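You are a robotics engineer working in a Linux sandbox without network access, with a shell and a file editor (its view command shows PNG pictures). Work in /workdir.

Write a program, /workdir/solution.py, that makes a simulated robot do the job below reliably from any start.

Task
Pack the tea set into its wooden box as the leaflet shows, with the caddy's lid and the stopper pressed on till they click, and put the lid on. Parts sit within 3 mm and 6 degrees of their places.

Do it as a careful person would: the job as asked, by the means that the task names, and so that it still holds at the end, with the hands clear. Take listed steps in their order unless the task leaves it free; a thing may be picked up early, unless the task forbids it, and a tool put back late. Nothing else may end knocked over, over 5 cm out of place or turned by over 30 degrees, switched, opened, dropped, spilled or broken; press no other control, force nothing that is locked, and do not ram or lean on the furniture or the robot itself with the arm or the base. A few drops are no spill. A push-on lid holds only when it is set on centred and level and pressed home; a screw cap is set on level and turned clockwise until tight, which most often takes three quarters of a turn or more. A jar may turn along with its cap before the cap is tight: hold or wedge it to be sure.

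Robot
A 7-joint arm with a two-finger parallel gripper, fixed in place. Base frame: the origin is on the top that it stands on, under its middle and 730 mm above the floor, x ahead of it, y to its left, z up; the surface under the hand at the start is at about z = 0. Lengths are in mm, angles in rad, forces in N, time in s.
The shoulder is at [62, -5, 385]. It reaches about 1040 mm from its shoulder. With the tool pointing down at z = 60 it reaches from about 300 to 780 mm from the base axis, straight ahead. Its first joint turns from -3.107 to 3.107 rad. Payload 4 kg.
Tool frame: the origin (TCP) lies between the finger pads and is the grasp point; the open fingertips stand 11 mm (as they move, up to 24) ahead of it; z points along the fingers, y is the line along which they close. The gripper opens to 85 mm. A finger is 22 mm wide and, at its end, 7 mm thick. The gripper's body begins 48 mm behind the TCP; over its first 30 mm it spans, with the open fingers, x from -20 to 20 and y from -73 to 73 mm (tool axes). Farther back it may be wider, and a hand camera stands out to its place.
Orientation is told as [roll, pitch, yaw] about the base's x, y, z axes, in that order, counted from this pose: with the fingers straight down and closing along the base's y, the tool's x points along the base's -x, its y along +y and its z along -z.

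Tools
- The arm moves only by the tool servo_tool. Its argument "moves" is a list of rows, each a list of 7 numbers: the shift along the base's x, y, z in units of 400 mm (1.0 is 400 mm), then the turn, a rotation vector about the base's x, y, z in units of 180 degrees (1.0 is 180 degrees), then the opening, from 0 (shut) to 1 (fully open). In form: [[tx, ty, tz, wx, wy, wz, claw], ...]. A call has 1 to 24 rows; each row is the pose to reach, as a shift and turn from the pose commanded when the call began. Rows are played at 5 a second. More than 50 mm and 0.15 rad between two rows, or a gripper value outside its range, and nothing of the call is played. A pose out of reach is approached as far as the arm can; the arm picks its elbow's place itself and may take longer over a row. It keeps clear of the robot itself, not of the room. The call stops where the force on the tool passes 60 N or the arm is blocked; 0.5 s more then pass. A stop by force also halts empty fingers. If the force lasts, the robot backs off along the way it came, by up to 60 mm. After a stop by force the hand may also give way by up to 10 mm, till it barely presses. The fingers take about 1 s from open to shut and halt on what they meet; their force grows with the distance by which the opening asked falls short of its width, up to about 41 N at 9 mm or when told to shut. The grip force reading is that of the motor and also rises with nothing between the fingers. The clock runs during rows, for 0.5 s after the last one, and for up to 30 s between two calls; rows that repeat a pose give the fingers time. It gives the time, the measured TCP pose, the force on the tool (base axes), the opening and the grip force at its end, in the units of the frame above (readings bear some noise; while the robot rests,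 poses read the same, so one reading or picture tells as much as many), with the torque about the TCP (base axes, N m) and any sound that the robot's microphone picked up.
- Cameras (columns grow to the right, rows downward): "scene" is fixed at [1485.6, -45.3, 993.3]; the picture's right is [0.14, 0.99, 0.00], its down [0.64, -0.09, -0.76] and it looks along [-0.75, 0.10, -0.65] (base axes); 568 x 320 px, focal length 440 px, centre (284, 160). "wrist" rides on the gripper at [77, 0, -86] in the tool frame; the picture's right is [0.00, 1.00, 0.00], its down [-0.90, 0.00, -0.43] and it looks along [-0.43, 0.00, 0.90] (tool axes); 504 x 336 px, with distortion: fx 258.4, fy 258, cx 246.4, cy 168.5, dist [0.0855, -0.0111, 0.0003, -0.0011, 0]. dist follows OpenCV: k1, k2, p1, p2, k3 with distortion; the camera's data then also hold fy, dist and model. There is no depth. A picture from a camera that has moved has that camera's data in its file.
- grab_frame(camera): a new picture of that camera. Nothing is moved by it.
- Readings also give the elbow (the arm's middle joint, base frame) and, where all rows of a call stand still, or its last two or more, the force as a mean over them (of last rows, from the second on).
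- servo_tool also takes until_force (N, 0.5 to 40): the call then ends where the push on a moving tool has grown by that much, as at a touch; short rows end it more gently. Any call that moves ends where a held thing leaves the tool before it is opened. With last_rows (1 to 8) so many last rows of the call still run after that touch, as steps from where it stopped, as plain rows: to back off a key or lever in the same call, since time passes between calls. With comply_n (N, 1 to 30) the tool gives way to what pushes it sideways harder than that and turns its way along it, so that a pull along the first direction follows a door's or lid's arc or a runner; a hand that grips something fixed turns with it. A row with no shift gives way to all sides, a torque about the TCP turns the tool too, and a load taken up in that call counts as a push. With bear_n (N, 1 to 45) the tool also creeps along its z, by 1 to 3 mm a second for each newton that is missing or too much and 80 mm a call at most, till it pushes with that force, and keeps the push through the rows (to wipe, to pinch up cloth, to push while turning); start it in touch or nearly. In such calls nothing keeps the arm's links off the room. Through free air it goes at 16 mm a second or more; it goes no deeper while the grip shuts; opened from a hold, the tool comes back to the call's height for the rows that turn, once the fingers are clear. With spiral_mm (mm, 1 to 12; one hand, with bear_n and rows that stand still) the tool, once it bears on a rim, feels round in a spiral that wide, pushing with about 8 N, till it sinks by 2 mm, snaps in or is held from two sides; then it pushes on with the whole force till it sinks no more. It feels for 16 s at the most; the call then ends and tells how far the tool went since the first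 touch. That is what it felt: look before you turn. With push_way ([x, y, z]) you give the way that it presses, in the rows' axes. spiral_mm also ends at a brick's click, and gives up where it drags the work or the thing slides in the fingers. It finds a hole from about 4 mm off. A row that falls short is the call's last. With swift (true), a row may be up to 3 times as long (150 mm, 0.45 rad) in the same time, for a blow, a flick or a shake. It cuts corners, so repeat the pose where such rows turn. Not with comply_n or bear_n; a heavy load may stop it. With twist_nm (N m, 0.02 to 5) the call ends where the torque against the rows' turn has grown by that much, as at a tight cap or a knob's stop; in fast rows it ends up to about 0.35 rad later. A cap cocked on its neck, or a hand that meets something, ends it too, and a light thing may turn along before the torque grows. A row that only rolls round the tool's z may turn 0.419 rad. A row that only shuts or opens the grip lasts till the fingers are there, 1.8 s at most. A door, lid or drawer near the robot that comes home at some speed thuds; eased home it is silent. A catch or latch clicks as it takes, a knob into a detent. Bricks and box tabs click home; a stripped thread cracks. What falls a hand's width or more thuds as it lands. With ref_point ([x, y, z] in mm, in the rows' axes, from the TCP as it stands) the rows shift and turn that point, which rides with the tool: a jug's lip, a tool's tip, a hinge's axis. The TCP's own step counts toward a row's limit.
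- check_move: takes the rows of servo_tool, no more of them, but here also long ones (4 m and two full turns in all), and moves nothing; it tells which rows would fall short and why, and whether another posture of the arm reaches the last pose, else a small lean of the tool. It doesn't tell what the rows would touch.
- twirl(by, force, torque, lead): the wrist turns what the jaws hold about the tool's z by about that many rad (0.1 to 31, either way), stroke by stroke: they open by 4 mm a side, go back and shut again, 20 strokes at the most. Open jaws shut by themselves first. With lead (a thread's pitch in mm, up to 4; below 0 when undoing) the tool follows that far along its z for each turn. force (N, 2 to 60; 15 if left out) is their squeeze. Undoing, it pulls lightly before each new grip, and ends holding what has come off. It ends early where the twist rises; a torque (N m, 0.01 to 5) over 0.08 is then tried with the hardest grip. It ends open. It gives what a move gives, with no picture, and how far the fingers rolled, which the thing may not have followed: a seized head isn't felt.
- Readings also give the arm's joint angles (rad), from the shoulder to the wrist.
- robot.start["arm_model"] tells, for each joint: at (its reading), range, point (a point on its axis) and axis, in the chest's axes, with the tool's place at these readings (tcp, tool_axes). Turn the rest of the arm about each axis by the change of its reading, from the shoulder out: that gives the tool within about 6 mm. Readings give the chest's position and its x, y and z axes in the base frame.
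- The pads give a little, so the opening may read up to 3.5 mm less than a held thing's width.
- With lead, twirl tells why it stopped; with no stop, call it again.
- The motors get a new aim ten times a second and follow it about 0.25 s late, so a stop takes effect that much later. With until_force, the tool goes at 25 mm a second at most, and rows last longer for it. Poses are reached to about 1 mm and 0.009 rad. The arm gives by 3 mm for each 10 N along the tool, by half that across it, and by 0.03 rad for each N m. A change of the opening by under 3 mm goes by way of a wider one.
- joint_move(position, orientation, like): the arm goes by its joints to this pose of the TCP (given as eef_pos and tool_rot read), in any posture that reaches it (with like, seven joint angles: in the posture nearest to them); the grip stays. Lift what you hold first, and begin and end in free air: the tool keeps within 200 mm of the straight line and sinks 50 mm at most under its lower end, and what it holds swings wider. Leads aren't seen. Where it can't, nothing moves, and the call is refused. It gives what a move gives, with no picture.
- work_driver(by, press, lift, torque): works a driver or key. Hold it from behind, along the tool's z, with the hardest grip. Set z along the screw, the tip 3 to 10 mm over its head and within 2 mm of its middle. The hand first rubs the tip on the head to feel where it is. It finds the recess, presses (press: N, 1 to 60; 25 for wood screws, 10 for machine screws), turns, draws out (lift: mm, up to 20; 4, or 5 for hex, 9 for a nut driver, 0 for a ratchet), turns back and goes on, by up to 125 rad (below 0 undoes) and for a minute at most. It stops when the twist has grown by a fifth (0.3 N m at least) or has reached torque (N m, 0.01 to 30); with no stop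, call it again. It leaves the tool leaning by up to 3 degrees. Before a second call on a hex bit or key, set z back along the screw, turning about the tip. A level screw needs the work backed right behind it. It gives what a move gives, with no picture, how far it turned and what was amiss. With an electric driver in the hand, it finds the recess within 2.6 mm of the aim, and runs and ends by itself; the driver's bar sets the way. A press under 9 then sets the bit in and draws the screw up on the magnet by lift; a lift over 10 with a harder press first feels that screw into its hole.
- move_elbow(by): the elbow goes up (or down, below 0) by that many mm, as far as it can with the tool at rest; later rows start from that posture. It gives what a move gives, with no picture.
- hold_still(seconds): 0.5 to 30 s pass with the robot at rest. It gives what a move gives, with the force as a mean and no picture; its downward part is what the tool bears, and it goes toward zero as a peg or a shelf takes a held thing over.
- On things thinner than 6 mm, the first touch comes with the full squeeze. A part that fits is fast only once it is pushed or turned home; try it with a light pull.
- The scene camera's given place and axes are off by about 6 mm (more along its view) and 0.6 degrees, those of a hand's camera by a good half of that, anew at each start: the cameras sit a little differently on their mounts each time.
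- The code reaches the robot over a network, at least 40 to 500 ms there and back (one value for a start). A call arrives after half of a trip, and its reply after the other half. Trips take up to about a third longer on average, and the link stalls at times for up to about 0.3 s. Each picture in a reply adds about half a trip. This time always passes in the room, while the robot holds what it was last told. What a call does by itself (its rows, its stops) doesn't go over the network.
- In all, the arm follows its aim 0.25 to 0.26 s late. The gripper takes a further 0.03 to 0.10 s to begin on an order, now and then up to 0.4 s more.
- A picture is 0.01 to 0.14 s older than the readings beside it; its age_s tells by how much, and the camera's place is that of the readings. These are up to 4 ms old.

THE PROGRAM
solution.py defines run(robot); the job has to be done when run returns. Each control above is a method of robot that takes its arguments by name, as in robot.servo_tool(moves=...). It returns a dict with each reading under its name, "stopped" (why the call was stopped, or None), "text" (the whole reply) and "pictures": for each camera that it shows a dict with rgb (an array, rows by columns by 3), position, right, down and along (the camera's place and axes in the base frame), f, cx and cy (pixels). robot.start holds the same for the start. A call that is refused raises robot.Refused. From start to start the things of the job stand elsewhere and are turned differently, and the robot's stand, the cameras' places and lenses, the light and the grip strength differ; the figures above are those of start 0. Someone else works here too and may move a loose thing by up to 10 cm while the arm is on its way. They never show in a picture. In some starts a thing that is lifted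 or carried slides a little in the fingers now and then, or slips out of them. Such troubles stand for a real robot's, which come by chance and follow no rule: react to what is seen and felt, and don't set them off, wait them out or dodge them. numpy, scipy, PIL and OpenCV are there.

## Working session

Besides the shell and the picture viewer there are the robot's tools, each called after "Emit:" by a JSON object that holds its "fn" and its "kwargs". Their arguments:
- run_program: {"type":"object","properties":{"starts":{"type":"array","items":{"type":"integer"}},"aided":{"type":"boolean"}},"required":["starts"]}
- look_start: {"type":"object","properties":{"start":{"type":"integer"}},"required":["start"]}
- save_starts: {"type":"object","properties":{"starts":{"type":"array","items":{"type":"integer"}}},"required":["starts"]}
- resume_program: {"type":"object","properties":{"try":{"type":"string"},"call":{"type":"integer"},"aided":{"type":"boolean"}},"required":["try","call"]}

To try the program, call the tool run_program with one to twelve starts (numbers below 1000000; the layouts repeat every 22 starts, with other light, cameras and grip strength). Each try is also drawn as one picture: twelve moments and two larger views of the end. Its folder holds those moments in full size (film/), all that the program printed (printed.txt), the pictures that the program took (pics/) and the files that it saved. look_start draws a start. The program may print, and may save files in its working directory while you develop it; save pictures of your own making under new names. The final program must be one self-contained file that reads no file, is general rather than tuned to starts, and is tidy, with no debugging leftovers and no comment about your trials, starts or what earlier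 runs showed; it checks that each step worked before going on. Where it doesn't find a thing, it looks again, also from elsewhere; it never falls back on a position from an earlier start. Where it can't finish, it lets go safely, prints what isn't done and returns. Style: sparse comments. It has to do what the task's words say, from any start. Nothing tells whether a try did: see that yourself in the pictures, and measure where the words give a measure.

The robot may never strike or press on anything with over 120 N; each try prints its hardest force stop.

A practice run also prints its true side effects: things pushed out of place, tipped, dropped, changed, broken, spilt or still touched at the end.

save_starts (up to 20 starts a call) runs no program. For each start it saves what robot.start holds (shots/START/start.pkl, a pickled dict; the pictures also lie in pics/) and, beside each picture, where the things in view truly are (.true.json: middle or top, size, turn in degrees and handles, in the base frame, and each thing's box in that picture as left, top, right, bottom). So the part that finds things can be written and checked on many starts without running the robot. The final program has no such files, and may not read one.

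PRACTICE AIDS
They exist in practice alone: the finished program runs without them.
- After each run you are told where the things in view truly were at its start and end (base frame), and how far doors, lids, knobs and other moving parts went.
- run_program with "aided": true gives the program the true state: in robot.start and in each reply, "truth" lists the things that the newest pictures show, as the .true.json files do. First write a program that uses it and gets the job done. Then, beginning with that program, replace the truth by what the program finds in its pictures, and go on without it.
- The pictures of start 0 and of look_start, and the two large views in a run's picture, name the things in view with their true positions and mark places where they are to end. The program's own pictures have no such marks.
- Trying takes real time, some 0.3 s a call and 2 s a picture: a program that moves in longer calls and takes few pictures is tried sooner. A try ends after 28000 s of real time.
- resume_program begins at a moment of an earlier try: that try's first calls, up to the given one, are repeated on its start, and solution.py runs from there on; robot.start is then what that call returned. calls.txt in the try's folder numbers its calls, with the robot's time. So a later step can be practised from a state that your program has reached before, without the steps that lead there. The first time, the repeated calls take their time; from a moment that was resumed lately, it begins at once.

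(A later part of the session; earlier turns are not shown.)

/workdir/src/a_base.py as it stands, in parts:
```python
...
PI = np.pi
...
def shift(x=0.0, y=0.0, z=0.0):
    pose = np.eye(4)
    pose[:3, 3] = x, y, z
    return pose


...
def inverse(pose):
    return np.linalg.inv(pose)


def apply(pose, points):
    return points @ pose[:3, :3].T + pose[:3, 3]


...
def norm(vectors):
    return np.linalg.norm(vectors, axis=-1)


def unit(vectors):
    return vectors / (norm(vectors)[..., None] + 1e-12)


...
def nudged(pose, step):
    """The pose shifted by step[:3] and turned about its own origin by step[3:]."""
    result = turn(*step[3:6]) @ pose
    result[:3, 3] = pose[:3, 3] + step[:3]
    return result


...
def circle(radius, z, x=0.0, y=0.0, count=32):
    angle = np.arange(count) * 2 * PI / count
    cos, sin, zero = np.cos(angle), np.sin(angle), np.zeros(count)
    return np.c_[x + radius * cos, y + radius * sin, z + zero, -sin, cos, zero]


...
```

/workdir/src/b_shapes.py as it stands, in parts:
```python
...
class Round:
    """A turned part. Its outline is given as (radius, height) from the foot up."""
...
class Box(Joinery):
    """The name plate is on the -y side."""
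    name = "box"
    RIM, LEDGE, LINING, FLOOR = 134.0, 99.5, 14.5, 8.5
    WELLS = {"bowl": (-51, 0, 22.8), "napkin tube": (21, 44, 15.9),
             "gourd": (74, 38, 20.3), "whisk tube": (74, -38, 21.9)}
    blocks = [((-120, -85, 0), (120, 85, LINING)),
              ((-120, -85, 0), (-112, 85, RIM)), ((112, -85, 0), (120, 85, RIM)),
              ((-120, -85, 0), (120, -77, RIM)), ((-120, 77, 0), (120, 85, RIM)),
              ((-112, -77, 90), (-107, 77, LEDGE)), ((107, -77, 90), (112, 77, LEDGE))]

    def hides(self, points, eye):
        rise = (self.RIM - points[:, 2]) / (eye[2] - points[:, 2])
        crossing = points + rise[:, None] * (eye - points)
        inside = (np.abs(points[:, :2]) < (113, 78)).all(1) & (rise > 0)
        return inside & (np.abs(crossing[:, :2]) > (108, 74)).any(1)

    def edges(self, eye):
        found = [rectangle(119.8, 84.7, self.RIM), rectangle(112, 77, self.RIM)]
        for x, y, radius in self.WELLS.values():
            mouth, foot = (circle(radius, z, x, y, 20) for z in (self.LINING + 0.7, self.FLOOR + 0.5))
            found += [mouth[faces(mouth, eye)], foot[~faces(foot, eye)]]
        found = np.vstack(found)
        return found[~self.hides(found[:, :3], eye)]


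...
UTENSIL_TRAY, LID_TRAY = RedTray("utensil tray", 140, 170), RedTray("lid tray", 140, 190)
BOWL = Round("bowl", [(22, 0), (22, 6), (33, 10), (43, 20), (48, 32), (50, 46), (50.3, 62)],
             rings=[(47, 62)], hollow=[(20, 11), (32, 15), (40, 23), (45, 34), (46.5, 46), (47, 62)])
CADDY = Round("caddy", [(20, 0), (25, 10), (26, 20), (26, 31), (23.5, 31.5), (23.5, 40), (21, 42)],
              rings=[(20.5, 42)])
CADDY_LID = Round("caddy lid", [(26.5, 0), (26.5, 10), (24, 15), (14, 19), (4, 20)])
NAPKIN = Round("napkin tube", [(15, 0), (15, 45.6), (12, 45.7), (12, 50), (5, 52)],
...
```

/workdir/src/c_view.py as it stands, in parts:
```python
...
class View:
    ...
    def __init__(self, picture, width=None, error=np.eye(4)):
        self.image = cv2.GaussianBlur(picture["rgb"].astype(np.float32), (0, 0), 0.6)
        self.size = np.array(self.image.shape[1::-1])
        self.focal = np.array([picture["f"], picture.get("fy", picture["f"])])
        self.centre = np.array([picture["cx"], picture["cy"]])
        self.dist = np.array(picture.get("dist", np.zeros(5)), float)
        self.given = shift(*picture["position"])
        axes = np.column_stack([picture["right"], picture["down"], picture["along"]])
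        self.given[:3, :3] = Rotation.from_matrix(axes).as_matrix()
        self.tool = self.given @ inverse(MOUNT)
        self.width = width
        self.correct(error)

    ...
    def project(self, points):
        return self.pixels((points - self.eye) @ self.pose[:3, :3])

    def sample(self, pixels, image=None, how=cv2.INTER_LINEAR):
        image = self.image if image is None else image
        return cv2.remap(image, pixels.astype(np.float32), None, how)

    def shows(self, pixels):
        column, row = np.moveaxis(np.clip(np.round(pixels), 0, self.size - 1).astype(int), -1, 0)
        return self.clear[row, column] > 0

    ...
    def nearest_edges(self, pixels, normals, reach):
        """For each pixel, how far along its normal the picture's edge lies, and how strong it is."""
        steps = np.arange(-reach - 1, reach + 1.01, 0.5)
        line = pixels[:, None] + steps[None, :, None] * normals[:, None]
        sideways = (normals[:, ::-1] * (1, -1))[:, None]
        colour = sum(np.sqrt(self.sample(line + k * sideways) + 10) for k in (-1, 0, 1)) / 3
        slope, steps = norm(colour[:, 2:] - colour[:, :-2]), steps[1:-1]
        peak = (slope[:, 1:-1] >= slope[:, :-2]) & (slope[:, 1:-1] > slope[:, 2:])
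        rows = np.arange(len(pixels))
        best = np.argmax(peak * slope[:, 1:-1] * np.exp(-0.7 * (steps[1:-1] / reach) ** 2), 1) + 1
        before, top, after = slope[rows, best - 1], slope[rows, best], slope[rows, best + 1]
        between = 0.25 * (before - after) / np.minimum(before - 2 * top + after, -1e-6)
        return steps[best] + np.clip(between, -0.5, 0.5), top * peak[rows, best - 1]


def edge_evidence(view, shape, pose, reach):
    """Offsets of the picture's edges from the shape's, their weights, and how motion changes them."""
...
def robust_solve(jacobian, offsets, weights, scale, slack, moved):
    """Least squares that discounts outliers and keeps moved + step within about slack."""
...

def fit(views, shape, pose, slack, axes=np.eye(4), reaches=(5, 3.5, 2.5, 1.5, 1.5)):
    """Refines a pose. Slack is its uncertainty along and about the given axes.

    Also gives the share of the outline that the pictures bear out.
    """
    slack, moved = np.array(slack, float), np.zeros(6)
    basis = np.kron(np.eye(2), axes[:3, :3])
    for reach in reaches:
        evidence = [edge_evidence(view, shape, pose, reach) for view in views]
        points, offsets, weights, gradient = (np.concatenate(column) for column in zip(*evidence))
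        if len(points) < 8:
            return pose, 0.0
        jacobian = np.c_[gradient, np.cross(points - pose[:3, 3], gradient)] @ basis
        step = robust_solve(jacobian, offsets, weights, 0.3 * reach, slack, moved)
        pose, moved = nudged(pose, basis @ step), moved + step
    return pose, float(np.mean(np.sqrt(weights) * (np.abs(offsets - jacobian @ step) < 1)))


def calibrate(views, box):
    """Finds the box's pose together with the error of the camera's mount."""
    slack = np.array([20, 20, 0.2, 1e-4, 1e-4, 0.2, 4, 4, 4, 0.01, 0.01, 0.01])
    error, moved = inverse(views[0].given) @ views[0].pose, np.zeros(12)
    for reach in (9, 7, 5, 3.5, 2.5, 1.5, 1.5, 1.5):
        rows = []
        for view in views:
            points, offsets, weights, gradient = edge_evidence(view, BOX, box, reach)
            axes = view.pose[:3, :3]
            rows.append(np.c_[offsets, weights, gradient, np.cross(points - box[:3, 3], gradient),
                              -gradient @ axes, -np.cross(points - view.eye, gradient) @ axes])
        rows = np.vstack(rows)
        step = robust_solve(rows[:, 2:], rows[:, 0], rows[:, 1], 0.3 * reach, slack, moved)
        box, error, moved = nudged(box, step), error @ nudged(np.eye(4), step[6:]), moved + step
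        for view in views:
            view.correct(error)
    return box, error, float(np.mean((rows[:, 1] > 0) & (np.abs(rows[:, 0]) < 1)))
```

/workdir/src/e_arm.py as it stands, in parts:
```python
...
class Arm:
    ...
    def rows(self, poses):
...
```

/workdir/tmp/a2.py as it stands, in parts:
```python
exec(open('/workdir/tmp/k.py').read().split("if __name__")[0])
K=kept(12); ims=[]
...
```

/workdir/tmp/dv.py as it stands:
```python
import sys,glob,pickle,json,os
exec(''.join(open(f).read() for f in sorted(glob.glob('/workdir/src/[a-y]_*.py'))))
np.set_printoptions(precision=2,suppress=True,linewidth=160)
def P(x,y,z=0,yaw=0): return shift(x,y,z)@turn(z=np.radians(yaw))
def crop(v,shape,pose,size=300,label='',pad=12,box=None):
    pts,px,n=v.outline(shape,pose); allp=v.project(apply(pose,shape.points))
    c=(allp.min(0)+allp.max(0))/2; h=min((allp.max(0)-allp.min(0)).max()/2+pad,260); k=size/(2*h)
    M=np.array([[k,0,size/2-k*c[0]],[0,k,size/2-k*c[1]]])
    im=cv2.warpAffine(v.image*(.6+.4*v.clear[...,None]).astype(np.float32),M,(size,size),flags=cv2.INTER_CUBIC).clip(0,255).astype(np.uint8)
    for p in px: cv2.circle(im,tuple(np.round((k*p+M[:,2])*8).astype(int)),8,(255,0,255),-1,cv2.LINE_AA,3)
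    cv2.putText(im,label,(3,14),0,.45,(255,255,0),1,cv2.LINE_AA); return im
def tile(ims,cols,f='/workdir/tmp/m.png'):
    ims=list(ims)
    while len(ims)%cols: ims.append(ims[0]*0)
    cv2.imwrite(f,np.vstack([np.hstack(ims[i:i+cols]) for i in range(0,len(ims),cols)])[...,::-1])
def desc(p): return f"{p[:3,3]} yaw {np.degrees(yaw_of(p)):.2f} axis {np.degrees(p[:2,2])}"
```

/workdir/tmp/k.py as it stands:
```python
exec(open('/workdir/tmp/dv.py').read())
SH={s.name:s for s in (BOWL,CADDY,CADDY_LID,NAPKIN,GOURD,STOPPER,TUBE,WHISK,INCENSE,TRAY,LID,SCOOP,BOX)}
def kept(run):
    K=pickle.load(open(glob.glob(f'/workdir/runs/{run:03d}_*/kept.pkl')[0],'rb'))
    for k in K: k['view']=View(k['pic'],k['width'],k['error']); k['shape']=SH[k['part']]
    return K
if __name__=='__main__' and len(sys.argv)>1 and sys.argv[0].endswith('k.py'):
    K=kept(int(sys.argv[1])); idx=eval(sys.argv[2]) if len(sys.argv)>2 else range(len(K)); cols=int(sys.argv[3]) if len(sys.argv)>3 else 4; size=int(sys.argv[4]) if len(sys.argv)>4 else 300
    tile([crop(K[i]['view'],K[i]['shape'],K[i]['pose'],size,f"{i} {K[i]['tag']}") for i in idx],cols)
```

View /workdir/tmp/m.png

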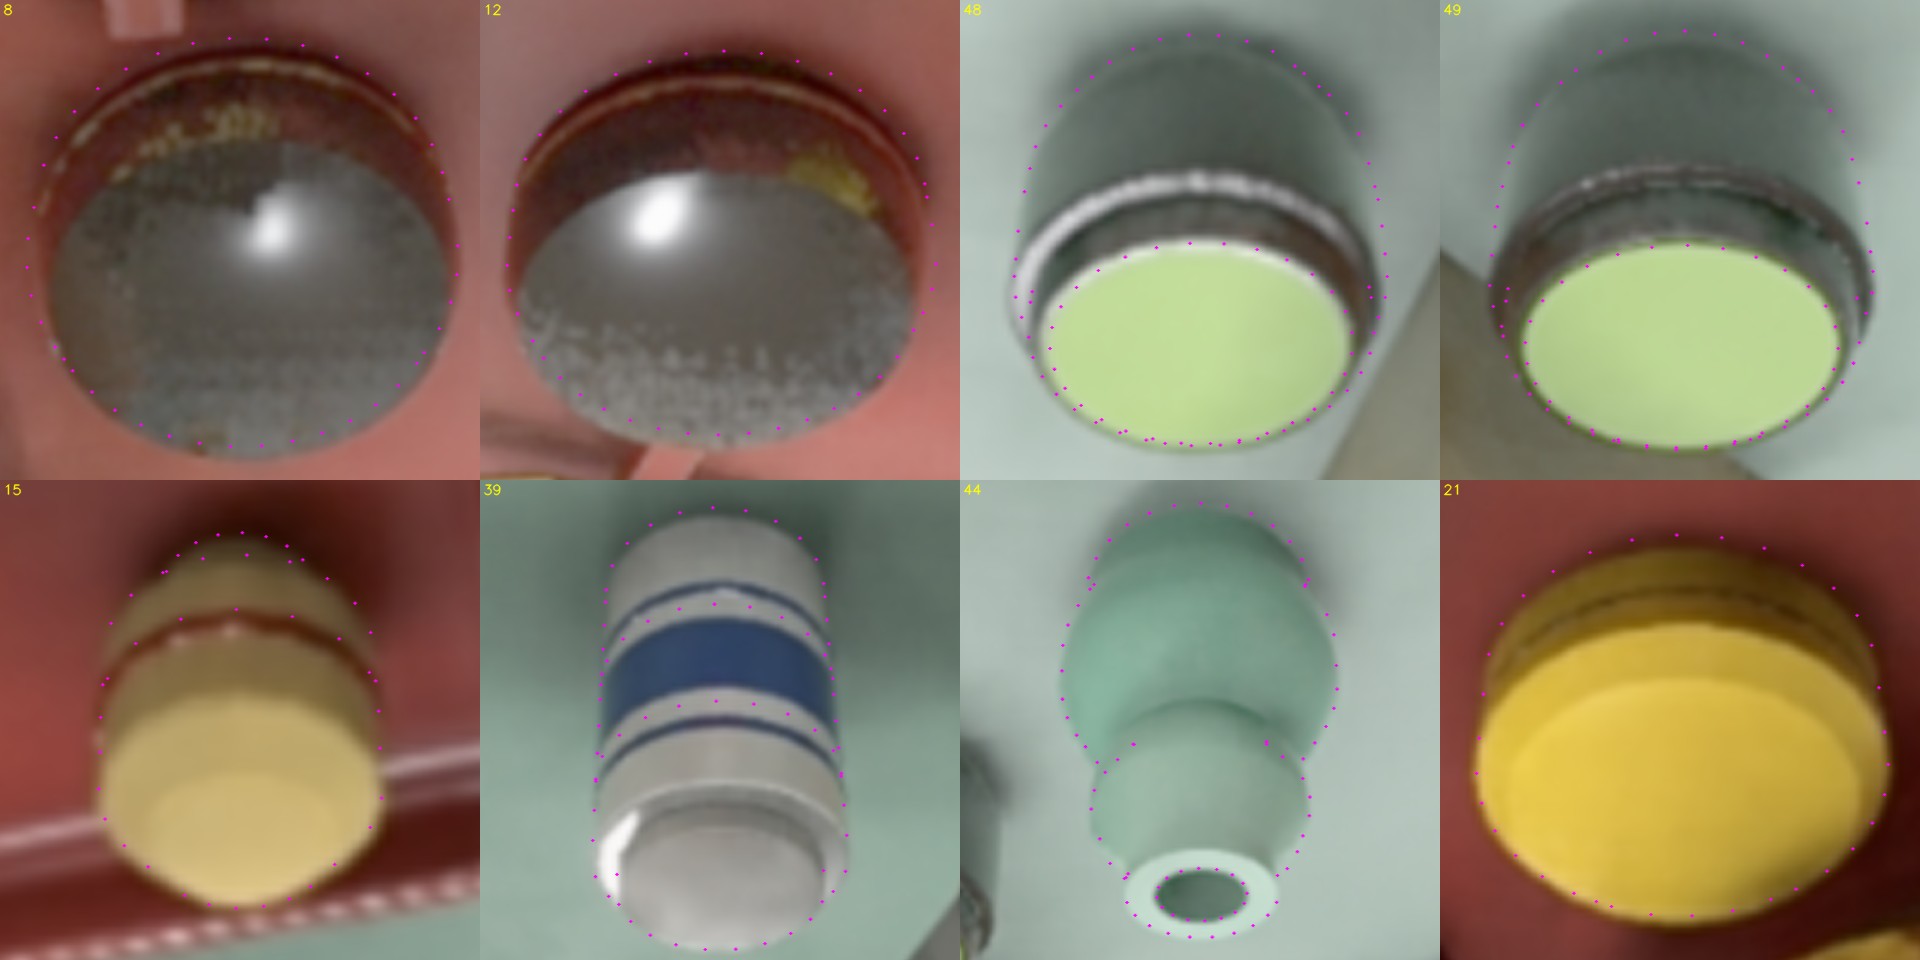

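```bash
cd /workdir && cat > tmp/prof.py <<'E'
exec(open('/workdir/tmp/k.py').read().split("if __name__")[0])
def refine(name,outline,rings,views,pose,zs=1.0,rs=.7,fixed_top=True):
    outline=np.array(outline,float); rings=np.array(rings,float).reshape(-1,2); o0,r0=outline.copy(),rings.copy()
    n,m=len(outline),len(rings)
    for reach in (4,3,3,2,2,1.5,1.5,1.5):
        sh=Round(name,outline,[tuple(r) for r in rings]); rows=[]
        for v in views:
            pts,off,w,g=edge_evidence(v,sh,pose,reach); loc=apply(inverse(pose),pts); rz=np.c_[norm(loc[:,:2]),loc[:,2]]
            gl=g@pose[:3,:3]; gr=(gl[:,:2]*unit(loc[:,:2])).sum(1); gz=gl[:,2]
            J=np.zeros((len(pts),2+2*(n+m))); J[:,:2]=g[:,:2]
            for i,q in enumerate(rz):
                if m and norm(rings-q).min()<1e-3: W={n+int(norm(rings-q).argmin()):1}
                else:
                    a,b=outline[:-1],outline[1:]; t=np.clip(((q-a)*(b-a)).sum(1)/((b-a)**2).sum(1),0,1); j=norm(a+t[:,None]*(b-a)-q).argmin(); W={j:1-t[j],j+1:t[j]}
                for j,x in W.items(): J[i,2+2*j]=x*gr[i]; J[i,3+2*j]=x*gz[i]
            rows.append(np.c_[off,w,J])
        R=np.vstack(rows); slack=np.r_[3,3,np.tile([rs,zs],n+m)]; slack[3]=1e-3
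        moved=np.r_[0,0,(np.vstack([outline,rings])-np.vstack([o0,r0])).ravel()]
        st=robust_solve(R[:,2:],R[:,0],R[:,1],.3*reach,slack*.5,moved)
        pose=shift(*st[:2])@pose; d=st[2:].reshape(-1,2); outline+=d[:n]; rings+=d[n:]
        outline[:,1]=np.maximum.accumulate(outline[:,1]+1e-3*np.arange(n))-1e-3*np.arange(n)*.5
    sh=Round(name,outline,[tuple(r) for r in rings])
    print(name,pose[:3,3],[tuple(map(float,np.round(x,1))) for x in outline],[tuple(map(float,np.round(x,1))) for x in rings],fit(views,sh,pose,(1,1,.01,1e-4,1e-4,1e-4))[1])
    return sh,pose
if __name__=='__main__':
  K=kept(12); ims=[]
  for name,idx,o,r in (("caddy lid",(8,9,11,12,13),[(26.3,0),(26.3,13),(24.5,17),(18,19.3),(6,20.3)],[]),
   ("caddy",(47,48,49),[(19,0),(24,5),(25.8,14),(26,30),(23,30.2),(23,42)],[(21.2,42)]),
   ("incense",(18,20,21,22,23),[(19,0),(20,2),(20,12.8),(17.3,15.6),(8,17)],[(20.05,12.8)]),
   ("stopper",(15,16),[(5.5,0),(5.5,6.9),(9.5,7),(9.5,21.5),(6.5,24.5)],[(9.55,21.5)]),
   ("napkin",(38,39),[(15,0),(15,45.6),(12,45.7),(12,50),(5,52)],[(15.3,20),(15.3,31.5)]),
   ("gourd",range(40,47),[(19.5,0),(19.5,8),(22,14),(22.5,20),(21,27),(16.5,34),(11,39),(15,44),(16,49),(14.5,54),(10.5,59),(10.5,63)],[(6.2,63),(10.5,63.1)]),
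   ("tube",(31,32,33,35,36,37),[(21,0),(21,58)],[(18,58)]),
   ("whisk",range(24,31),[(12,0),(15.5,5),(16.5,12),(15,24),(11,38),(9,47),(9,85)],[(9,85.1)])):
    V=[K[i]['view'] for i in idx]
    sh,pose=refine(name,o,r,V,K[idx[0]]['pose'])
    for v in (V[0],V[-1]):
        v.image=(255*(v.image/255)**.6).astype(np.float32); ims.append(crop(v,sh,pose,320,name,pad=6))
  tile(ims,6)
E
python3 tmp/prof.py
```

```text
caddy lid [537.22 -15.81   4.  ] [(25.9, 0.0), (25.7, 12.7), (24.4, 17.1), (18.0, 19.3), (6.0, 20.3)] [] 0.9479754567146301
caddy [476.07 231.76   0.  ] [(19.0, -0.0), (24.2, 4.8), (25.8, 14.0), (25.9, 30.1), (23.1, 30.2), (22.9, 41.7)] [(21.0, 41.9)] 0.7409957647323608
incense [604.51  13.03   4.  ] [(18.7, 0.0), (19.9, 2.0), (20.0, 12.7), (17.4, 15.8), (8.0, 17.0)] [(20.1, 12.5)] 0.9491822123527527
stopper [450.37 -21.01   4.  ] [(5.3, 0.0), (5.5, 6.9), (9.2, 7.1), (9.4, 21.6), (6.6, 24.7)] [(9.6, 21.5)] 0.8944343328475952
napkin [880.85 -21.59   0.  ] [(14.7, 0.0), (15.0, 45.4), (12.0, 45.7), (12.0, 50.1), (5.0, 52.0)] [(15.2, 20.1), (15.3, 31.8)] 0.8553979992866516
gourd [530.64 289.49   0.  ] [(19.0, 0.0), (19.5, 8.0), (21.8, 14.0), (22.5, 20.2), (20.9, 26.9), (16.5, 34.1), (11.1, 38.8), (15.3, 43.8), (16.0, 49.1), (14.6, 54.0), (10.5, 59.0), (10.6, 63.3)] [(6.3, 63.5), (10.5, 63.4)] 0.8127149343490601
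tube [714.73  93.66   4.  ] [(20.5, 0.0), (20.9, 57.7)] [(17.9, 57.9)] 0.893034815788269
whisk [658.92  64.78   4.  ] [(12.0, -0.0), (16.0, 4.6), (16.6, 12.0), (15.2, 24.1), (11.1, 38.1), (9.3, 47.1), (8.9, 85.5)] [(9.0, 85.2)] 0.916610598564148
```

View /workdir/tmp/m.png

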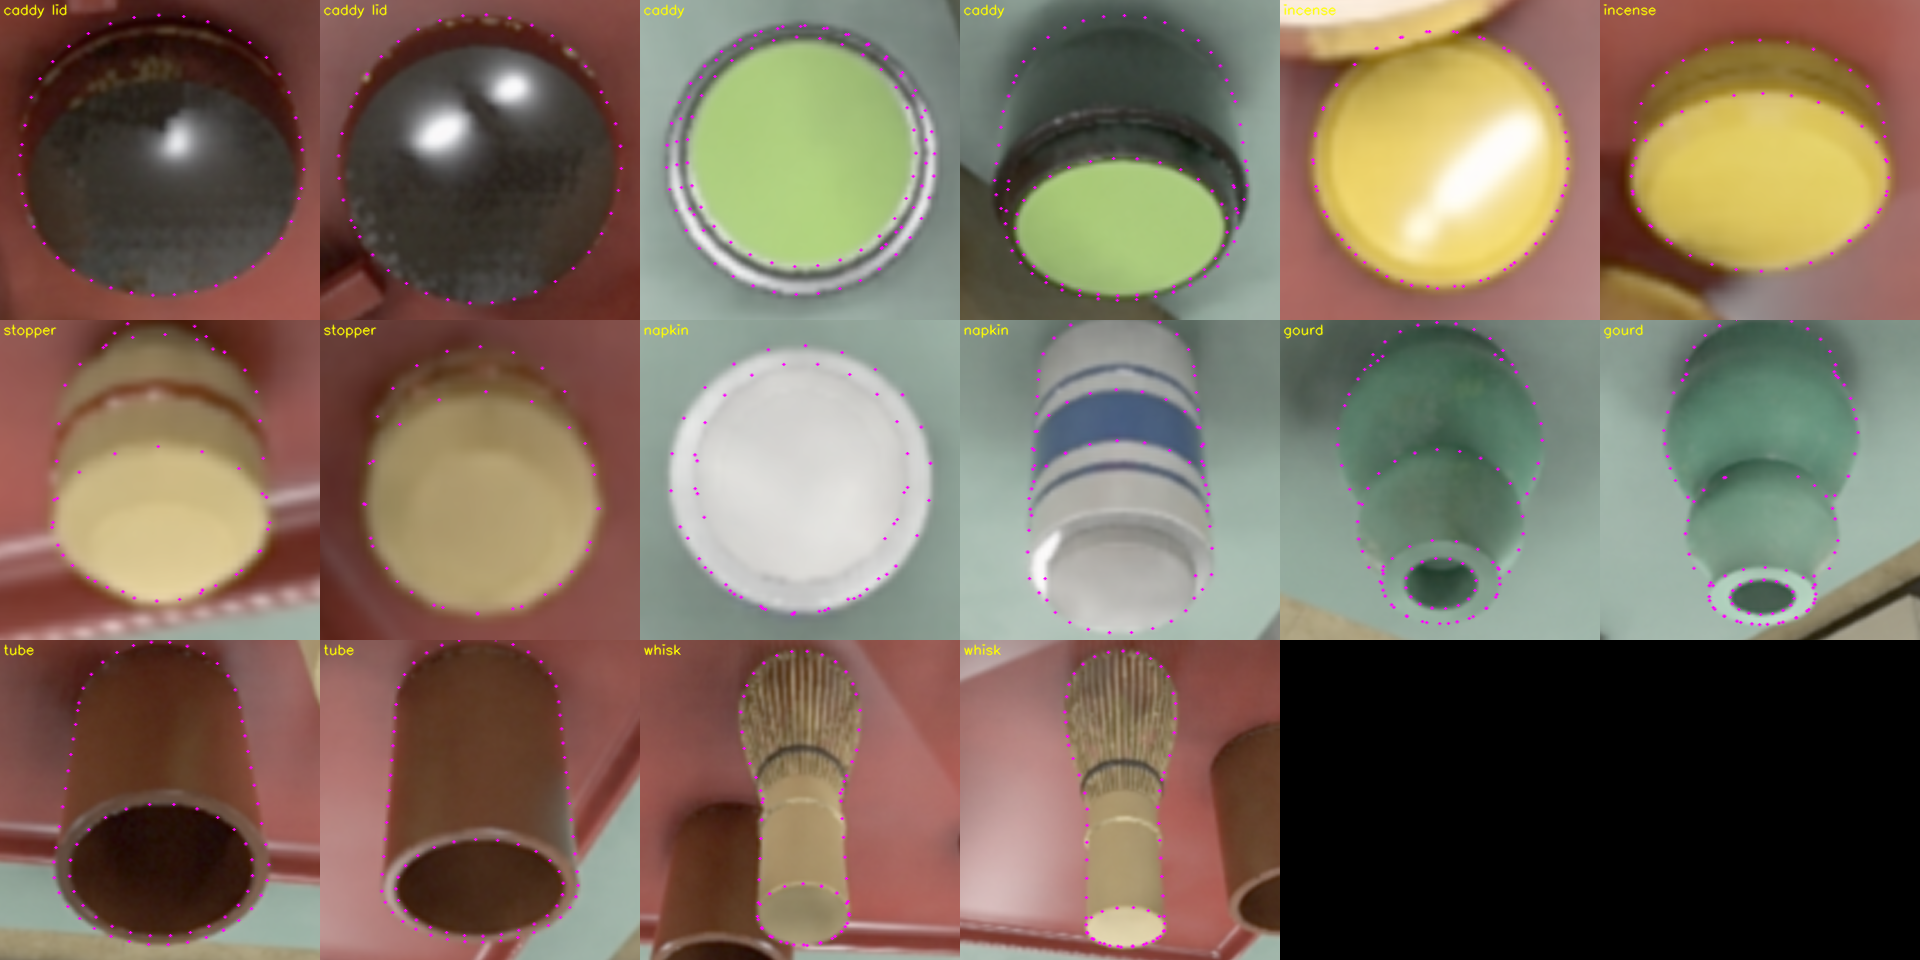

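```bash
cd /workdir && python3 - <<'E'
s=open('/workdir/src/b_shapes.py').read()
a=s.index('CADDY = Round("caddy"')
s=s[:a]+'''CADDY = Round("caddy", [(19, 0), (24.2, 4.8), (25.8, 14), (25.9, 30), (23.1, 30.1), (23, 41.8)], rings=[(21, 41.9)])
CADDY_LID = Round("caddy lid", [(25.9, 0), (25.7, 12.7), (24.4, 17.1), (18, 19.3), (6, 20.3)])
NAPKIN = Round("napkin tube", [(14.8, 0), (15, 45.5), (12, 45.6), (12, 50), (5, 52)],
               rings=[(15.2, 20.1), (15.2, 31.8)])
GOURD = Round("gourd", [(19.2, 0), (19.5, 8), (21.8, 14), (22.5, 20), (20.9, 27), (16.5, 34), (11.1, 38.8),
                        (15.3, 43.8), (16, 49), (14.6, 54), (10.5, 59), (10.5, 63.2)],
              rings=[(6.3, 63.3), (10.5, 63.3)])
STOPPER = Round("stopper", [(5.4, 0), (5.5, 6.9), (9.3, 7), (9.4, 21.6), (6.6, 24.7)], rings=[(9.5, 21.5)])
TUBE = Round("whisk tube", [(20.7, 0), (20.9, 57.8)], rings=[(17.9, 57.9)], hollow=[(18, 3), (18, 58)])
WHISK = Round("whisk", [(12, 0), (16, 4.6), (16.6, 12), (15.2, 24), (11.1, 38), (9.3, 47), (9, 85.2)],
              rings=[(9, 85.3)])
INCENSE = Round("incense case", [(18.7, 0), (19.9, 2), (20, 12.7), (17.4, 15.8), (8, 17)], rings=[(20.1, 12.5)])


'''
s=s.replace("134.0, 99.5, 14.5, 8.5","134.0, 99.5, 16.0, 8.0").replace("for z in (self.LINING + 0.7, self.FLOOR + 0.5))","for z in (self.LINING - 0.8, self.FLOOR + 1))")
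open('/workdir/src/b_shapes.py','w').write(s)
E
cat > tmp/bowl.py <<'E'
exec(open('/workdir/tmp/k.py').read().split("if __name__")[0])
K=kept(12)
N=5
def basis(a): return np.stack([np.ones_like(a)]+[f(k*a) for k in range(1,N+1) for f in (np.cos,np.sin)],1)
A=np.arange(72)*2*PI/72
class Rim:
    def __init__(s,c): s.c=c; s.points=BOWL.points
    def edges(s,eye):
        B=basis(A); n=B.shape[1]; r=B@s.c[:n]; z=B@s.c[n:2*n]; out=[]
        for side in (-1,1):
            e=circle(1,0,count=72); e[:,:2]*=(r+side*s.c[-1])[:,None]; e[:,2]=z; out.append(e)
        return np.vstack(out)
n=2*N+1
c=np.zeros(2*n+1); c[0]=48.7; c[n]=61.5; c[-1]=1.7; c0=c.copy()
groups=[([K[i]['view'] for i in (0,1,2)],P(663.6,-86.7,4,171)),([K[i]['view'] for i in (3,4,5,6,7,17,18,19,20,10)],P(621.6,-47.7,4,172))]
K9=kept(9); groups[0][0].append(K9[0]['view'])
for reach in (6,5,4,3,2,2,1.5,1.5):
    rows=[]
    for gi,(V,pose) in enumerate(groups):
        for v in V:
            pts,off,w,g=edge_evidence(v,Rim(c),pose,reach)
            if not len(pts): continue
            loc=apply(inverse(pose),pts); a=np.arctan2(loc[:,1],loc[:,0]); B=basis(a)
            gl=g@pose[:3,:3]; gr=(gl[:,:2]*unit(loc[:,:2])).sum(1); side=np.sign(norm(loc[:,:2])-B@c[:n])
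            rows.append(np.c_[off,w,B*gr[:,None],B*gl[:,2:],gr*side,g[:,:2]*gi])
    R=np.vstack(rows); st=robust_solve(R[:,2:],R[:,0],R[:,1],.3*reach,np.full(2*n+3,1.5),np.r_[c-c0,0,0]); c+=st[:-2]
    groups[1]=(groups[1][0],shift(*st[-2:])@groups[1][1])
print('r',c[:n],'\nz',c[n:2*n],c[-1],groups[1][1][:3,3],np.mean(np.abs(R[:,0])<.7))
tile([crop(v,Rim(c),pose,400) for V,pose in groups for v in V[:5]],5)
E
python3 tmp/bowl.py
```

```text
r [49.12  0.45 -0.24  0.06 -0.06  0.02  0.   -0.02 -0.    0.01  0.  ] 
z [62.52  0.03 -0.14 -0.08  0.03 -0.    0.    0.01  0.05 -0.02  0.  ] 1.8567220935661468 [622.03 -48.38   4.  ] 0.8664516129032258
```

View /workdir/tmp/m.png

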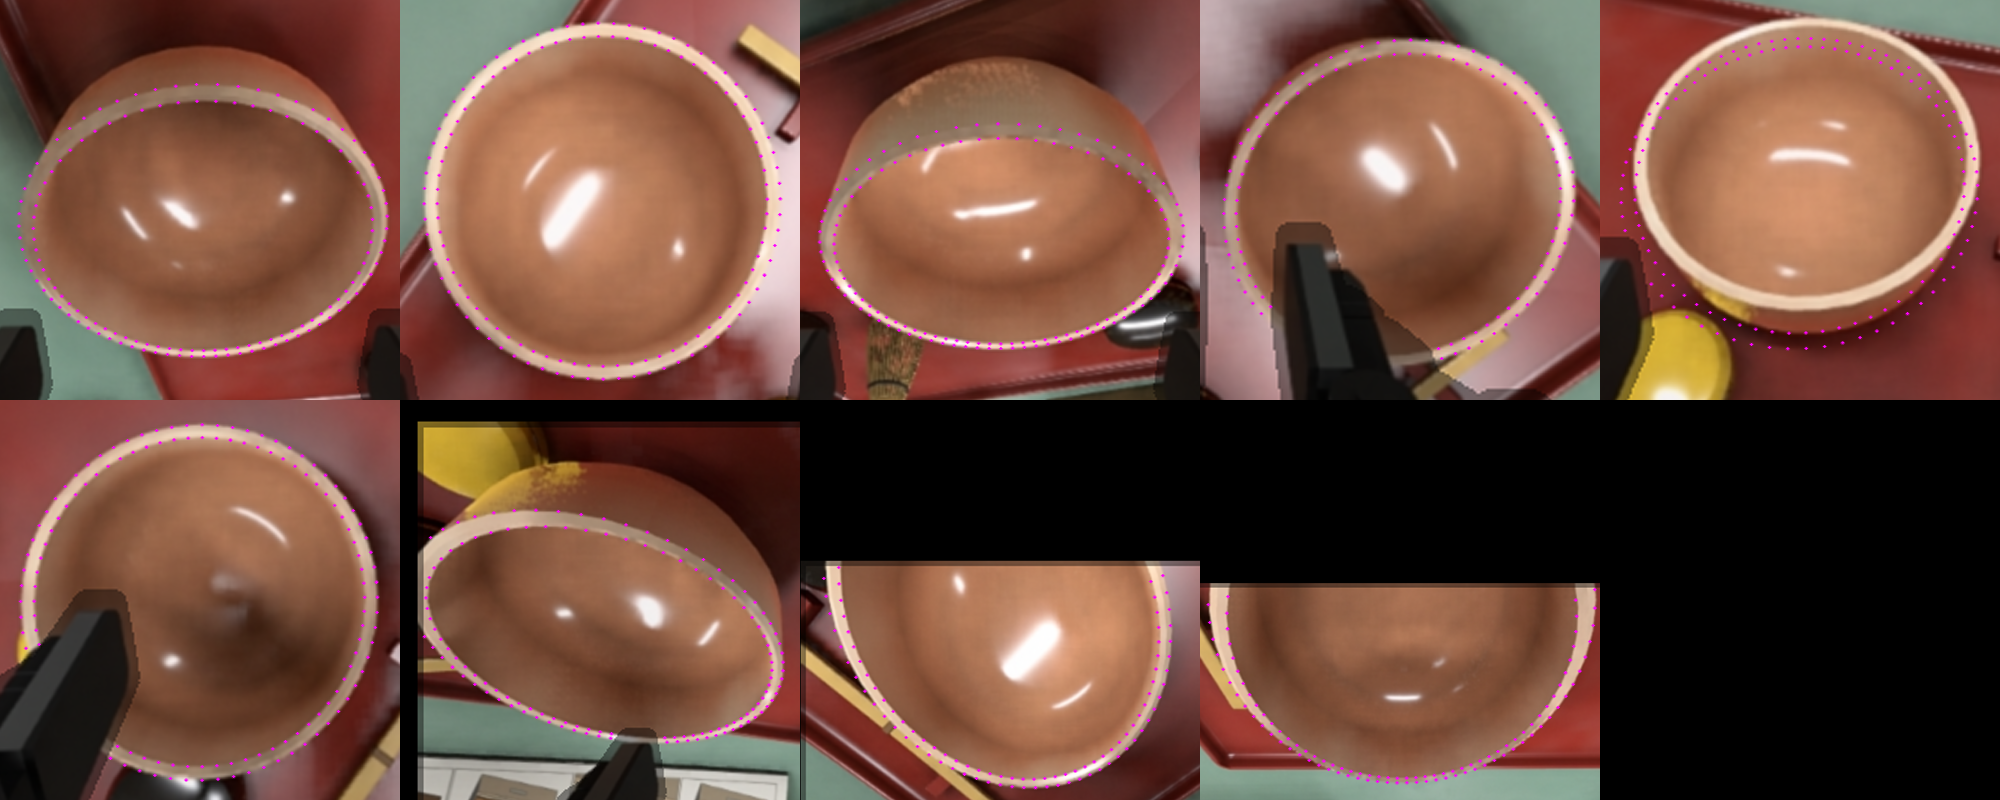

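```bash
cd /workdir
cat > tmp/a3.py <<'E'
exec(open('/workdir/tmp/prof.py').read().rsplit("if __name__",1)[0])
K=kept(12)
V=[K[i]['view'] for i in (0,1,2)]
sh,pose=refine('bowl',[(22, 0), (22, 8), (33, 11), (43, 20), (48, 32), (50.5, 46), (51, 62.5)],[(47.25,62.5),(51,62.6)],V,P(664,-86.5,4),rs=1.5,zs=1.5)
ims=[crop(v,sh,pose,500) for v in V]
sh,pose=refine('bowl',sh.outline,sh.rings,[K[i]['view'] for i in (5,7,17,10,19)],P(622,-48.4,4),rs=1.5,zs=1.5)
ims+=[crop(K[i]['view'],sh,pose,500) for i in (5,17,10)]
tile(ims,3)
E
python3 tmp/a3.py; stat -c '%y %n' runs/011_start2/solution.py runs/011_start2/film.png runs/012_start2/solution.py runs/012_start2/film.png runs/012_start2/pics/000_scene.png
```

```text
bowl [663.15 -86.28   4.  ] [(22.0, 0.0), (22.0, 8.0), (33.0, 11.0), (42.5, 20.3), (48.2, 32.1), (50.5, 45.9), (50.9, 62.8)] [(47.3, 62.4), (50.9, 62.7)] 0.9384723901748657
bowl [621.48 -47.89   4.  ] [(22.0, 0.0), (22.0, 8.0), (33.0, 11.0), (42.4, 20.4), (48.3, 32.2), (50.4, 45.9), (50.8, 62.7)] [(47.3, 62.5), (50.9, 62.6)] 0.9147075414657593
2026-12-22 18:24:31.144589240 +0000 runs/011_start2/solution.py
1970-01-01 00:00:00.000000000 +0000 runs/011_start2/film.png
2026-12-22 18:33:28.573716412 +0000 runs/012_start2/solution.py
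1970-01-01 00:00:00.000000000 +0000 runs/012_start2/film.png
1970-01-01 00:00:00.000000000 +0000 runs/012_start2/pics/000_scene.png
```

View /workdir/tmp/m.png

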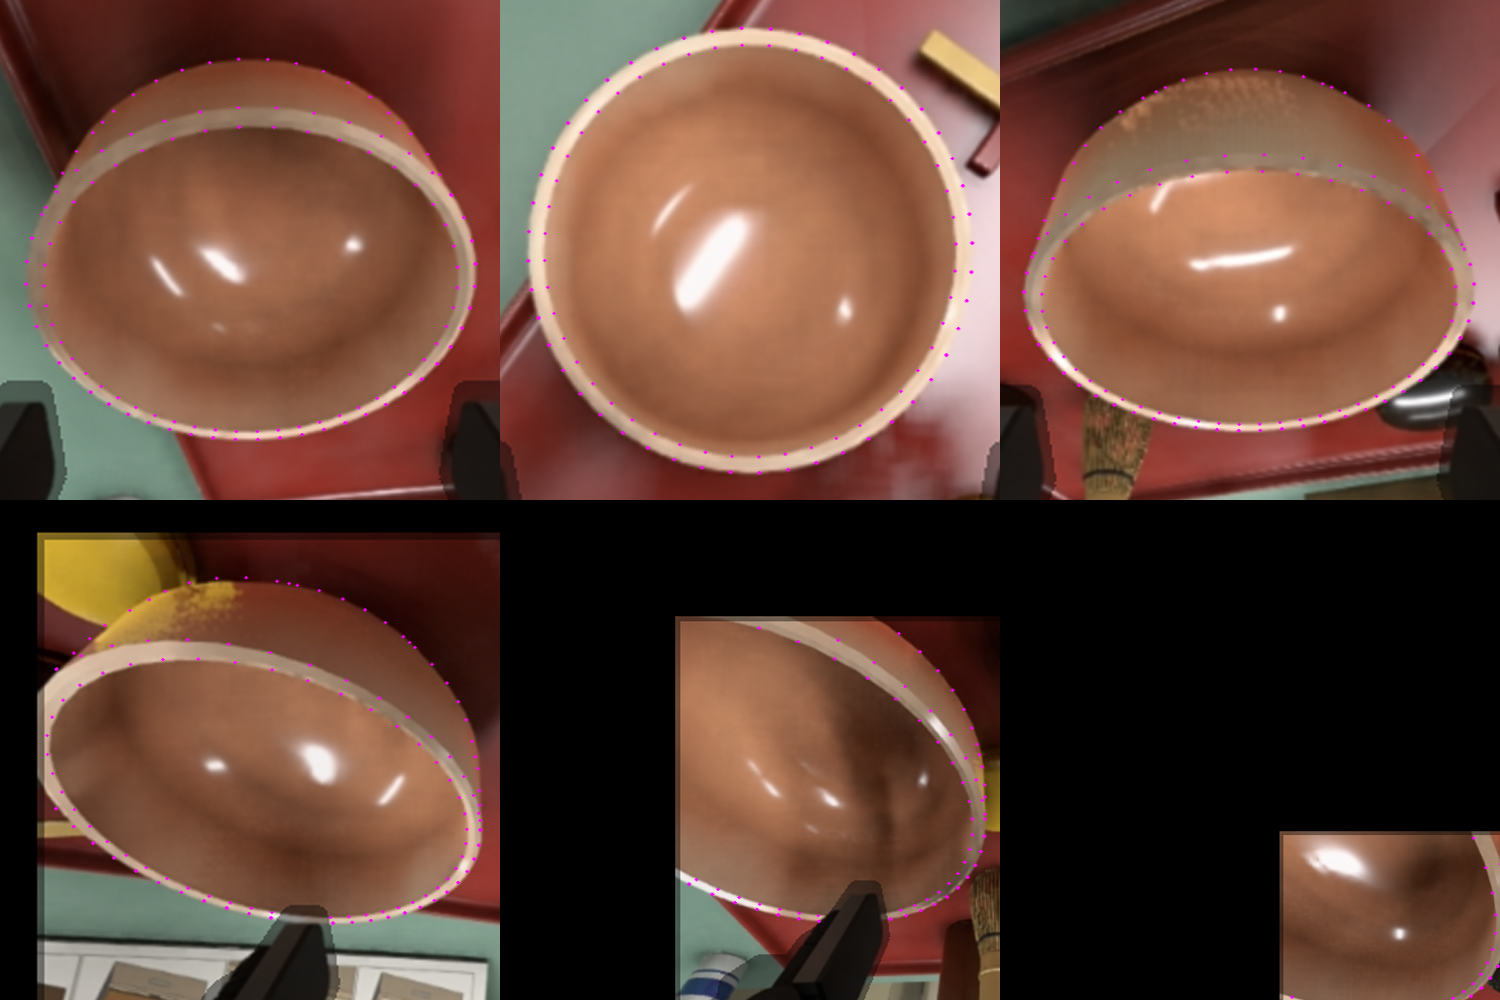

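```bash
cd /workdir && python3 - <<'E'
s=open('src/b_shapes.py').read()
a=s.index('BOWL = Round("bowl"'); b=s.index('CADDY = Round("caddy"')
s=s[:a]+'''BOWL = Round("bowl", [(22, 0), (22, 8), (33, 11), (42.4, 20.4), (48.3, 32.2), (50.4, 46), (50.9, 62.5)],
             rings=[(47.3, 62.6), (50.9, 62.6)], hollow=[(20, 11), (32, 15), (40, 23), (45, 34), (47, 46), (47.3, 62)])
'''+s[b:]
open('src/b_shapes.py','w').write(s)
s=open('src/c_view.py').read()
a=s.index('def fit(views'); b=s.index('def calibrate(')
s=s[:a]+'''def fit(views, shape, pose, slack, axes=None, reaches=(5, 3.5, 2.5, 1.5, 1.5)):
    """Refines a pose. Slack is its uncertainty along and about the given axes (else level ones at its foot).

    Also gives the share of the outline that the pictures bear out.
    """
    axes = shift(*pose[:3, 3]) if axes is None else axes
    slack, moved, start = np.array(slack, float), np.zeros(6), inverse(axes) @ pose
    for reach in reaches:
        evidence = [edge_evidence(view, shape, pose, reach) for view in views]
        points, offsets, weights, gradient = (np.concatenate(column) for column in zip(*evidence))
        if len(points) < 8:
            return pose, 0.0
        gradient, lever = gradient @ axes[:3, :3], apply(inverse(axes), points) - moved[:3]
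        jacobian = np.c_[gradient, np.cross(lever, gradient)]
        step = robust_solve(jacobian, offsets, weights, 0.3 * reach, slack, moved)
        moved = moved + step
        pose = axes @ nudged(np.eye(4), moved) @ start
    return pose, float(np.mean(np.sqrt(weights) * (np.abs(offsets - jacobian @ step) < 1)))


def edge_scores(view, shape, poses):
    """For many poses of like aspect: how much of the outline lies on edges, and how much is in view."""
    edges = shape.edges(apply(inverse(poses[0]), view.eye))
    edges = edges[::len(edges) // 120 + 1]
    turned = poses[:, :3, :3].transpose(0, 2, 1)
    points = edges[:, :3] @ turned + poses[:, None, :3, 3]
    pixels = view.project(points)
    along = 1.5 * unit(view.project(points + 0.2 * edges[:, 3:] @ turned) - pixels)
    across, lengthwise = (norm(view.sample(pixels + way, view.roots) - view.sample(pixels - way, view.roots))
                          for way in (along[..., ::-1] * (1, -1), along))
    seen = view.shows(pixels)
    return (np.tanh(np.maximum(across - lengthwise, 0)) * seen).sum(1), seen.sum(1)


def seek(views, shape, pose, spans, slack, axes=None, spacing=1.5):
    """Like fit, but first tries all over a range of poses; spans are its half widths."""
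    axes = shift(*pose[:3, 3]) if axes is None else axes
    lever = norm(apply(inverse(axes) @ pose, shape.points)).mean()
    sizes = spacing / np.array([1, 1, 1, lever, lever, lever])
    counts = np.round(np.array(spans) / sizes)
    cells = np.stack(np.meshgrid(*[np.arange(-n, n + 1) for n in counts]), -1).reshape(-1, 6)
    cells = cells[np.argsort(norm(cells))]
    motions = np.tile(np.eye(4), (len(cells), 1, 1))
    motions[:, :3, :3] = Rotation.from_rotvec(cells[:, 3:] * sizes[3:]).as_matrix()
    motions[:, :3, 3] = cells[:, :3] * sizes[:3]
    poses = axes @ motions @ inverse(axes) @ pose
    met, seen = np.sum([edge_scores(view, shape, poses) for view in views], 0)
    scores = met / (seen + 0.2 * seen.max() + 1)
    found = [fit(views, shape, pose, slack, axes)]
    for _ in range(4):
        best = np.argmax(scores)
        other, support = fit(views, shape, poses[best], slack, axes @ motions[best])
        found.append((other, support - 0.05))
        scores[norm(cells - cells[best]) < 2.5] = -1
    return max(found, key=lambda result: result[1])


'''+s[b:]
s=s.replace("""        self.size = np.array(self.image.shape[1::-1])
""","""        self.roots = np.sqrt(self.image + 10)
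        self.size = np.array(self.image.shape[1::-1])
""")
s=s.replace("""    def sample(self, pixels, image=None, how=cv2.INTER_LINEAR):
        image = self.image if image is None else image
        return cv2.remap(image, pixels.astype(np.float32), None, how)""","""    @staticmethod
    def sample(pixels, image):
        return cv2.remap(image, pixels.astype(np.float32), None, cv2.INTER_LINEAR)""")
s=s.replace("sum(np.sqrt(self.sample(line + k * sideways) + 10) for k in (-1, 0, 1)) / 3","sum(self.sample(line + k * sideways, self.roots) for k in (-1, 0, 1)) / 3")
open('src/c_view.py','w').write(s)
E
cat > tmp/a4.py <<'E'
exec(open('/workdir/tmp/k.py').read().split("if __name__")[0])
import time
K=kept(9); ims=[]
for i in (1,2,3,4,5):
    v=K[i]['view']; t=time.time()
    pose,s=seek([v],BOWL,K[i]['pose'],(13,0,4,0,.1,0),(3,1.5,2,.04,.05,.01),v.tool)
    print(i,s,pose[:3,3],np.degrees(pose[:2,2]),apply(inverse(v.tool),pose[:3,3]),np.degrees(v.tool[:3,:3].T@pose[:3,2]),time.time()-t); ims.append(crop(v,BOWL,pose,400))
v=K[6]['view']; pose,s=seek([v],BOWL,K[6]['pose'],(5,5,3,.15,.15,0),(3,3,2,.05,.05,.01),spacing=3); print(s,pose[:3,3],np.degrees(pose[:2,2])); ims.append(crop(v,BOWL,pose,400))
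print(apply(P(350,149,0,138),np.array([-51,0,8.])))
tile(ims,3)
E
python3 tmp/a4.py
```

```text
1 0.891428542137146 [668.98 -85.78   4.83] [-0.73 -0.47] [-7.92 46.91 68.12] [  9.05   0.75 -56.57] 0.1392650604248047
2 0.9119913101196289 [669.77 -85.27  23.48] [-0.84 -0.97] [-8.02 46.72 68.54] [  9.04   1.   -56.57] 0.1328880786895752
3 0.8956321001052856 [393.97 120.87 158.43] [-1.75 -2.27] [-7.43 46.41 68.72] [  8.18   1.2  -56.7 ] 0.13155245780944824
4 0.9123599648475647 [393.22 118.62  21.  ] [-1.81 -2.06] [-7.51 46.78 68.94] [  8.23   0.99 -56.69] 0.13395380973815918
5 0.9171173095703125 [394.51 119.96  15.76] [-2.42 -2.39] [-6.93 46.63 68.87] [  7.97   1.07 -56.73] 0.1331191062927246
0.8646827459335327 [393.42 122.53  12.44] [-8.48 -9.55]
[387.9  114.87   8.  ]
```

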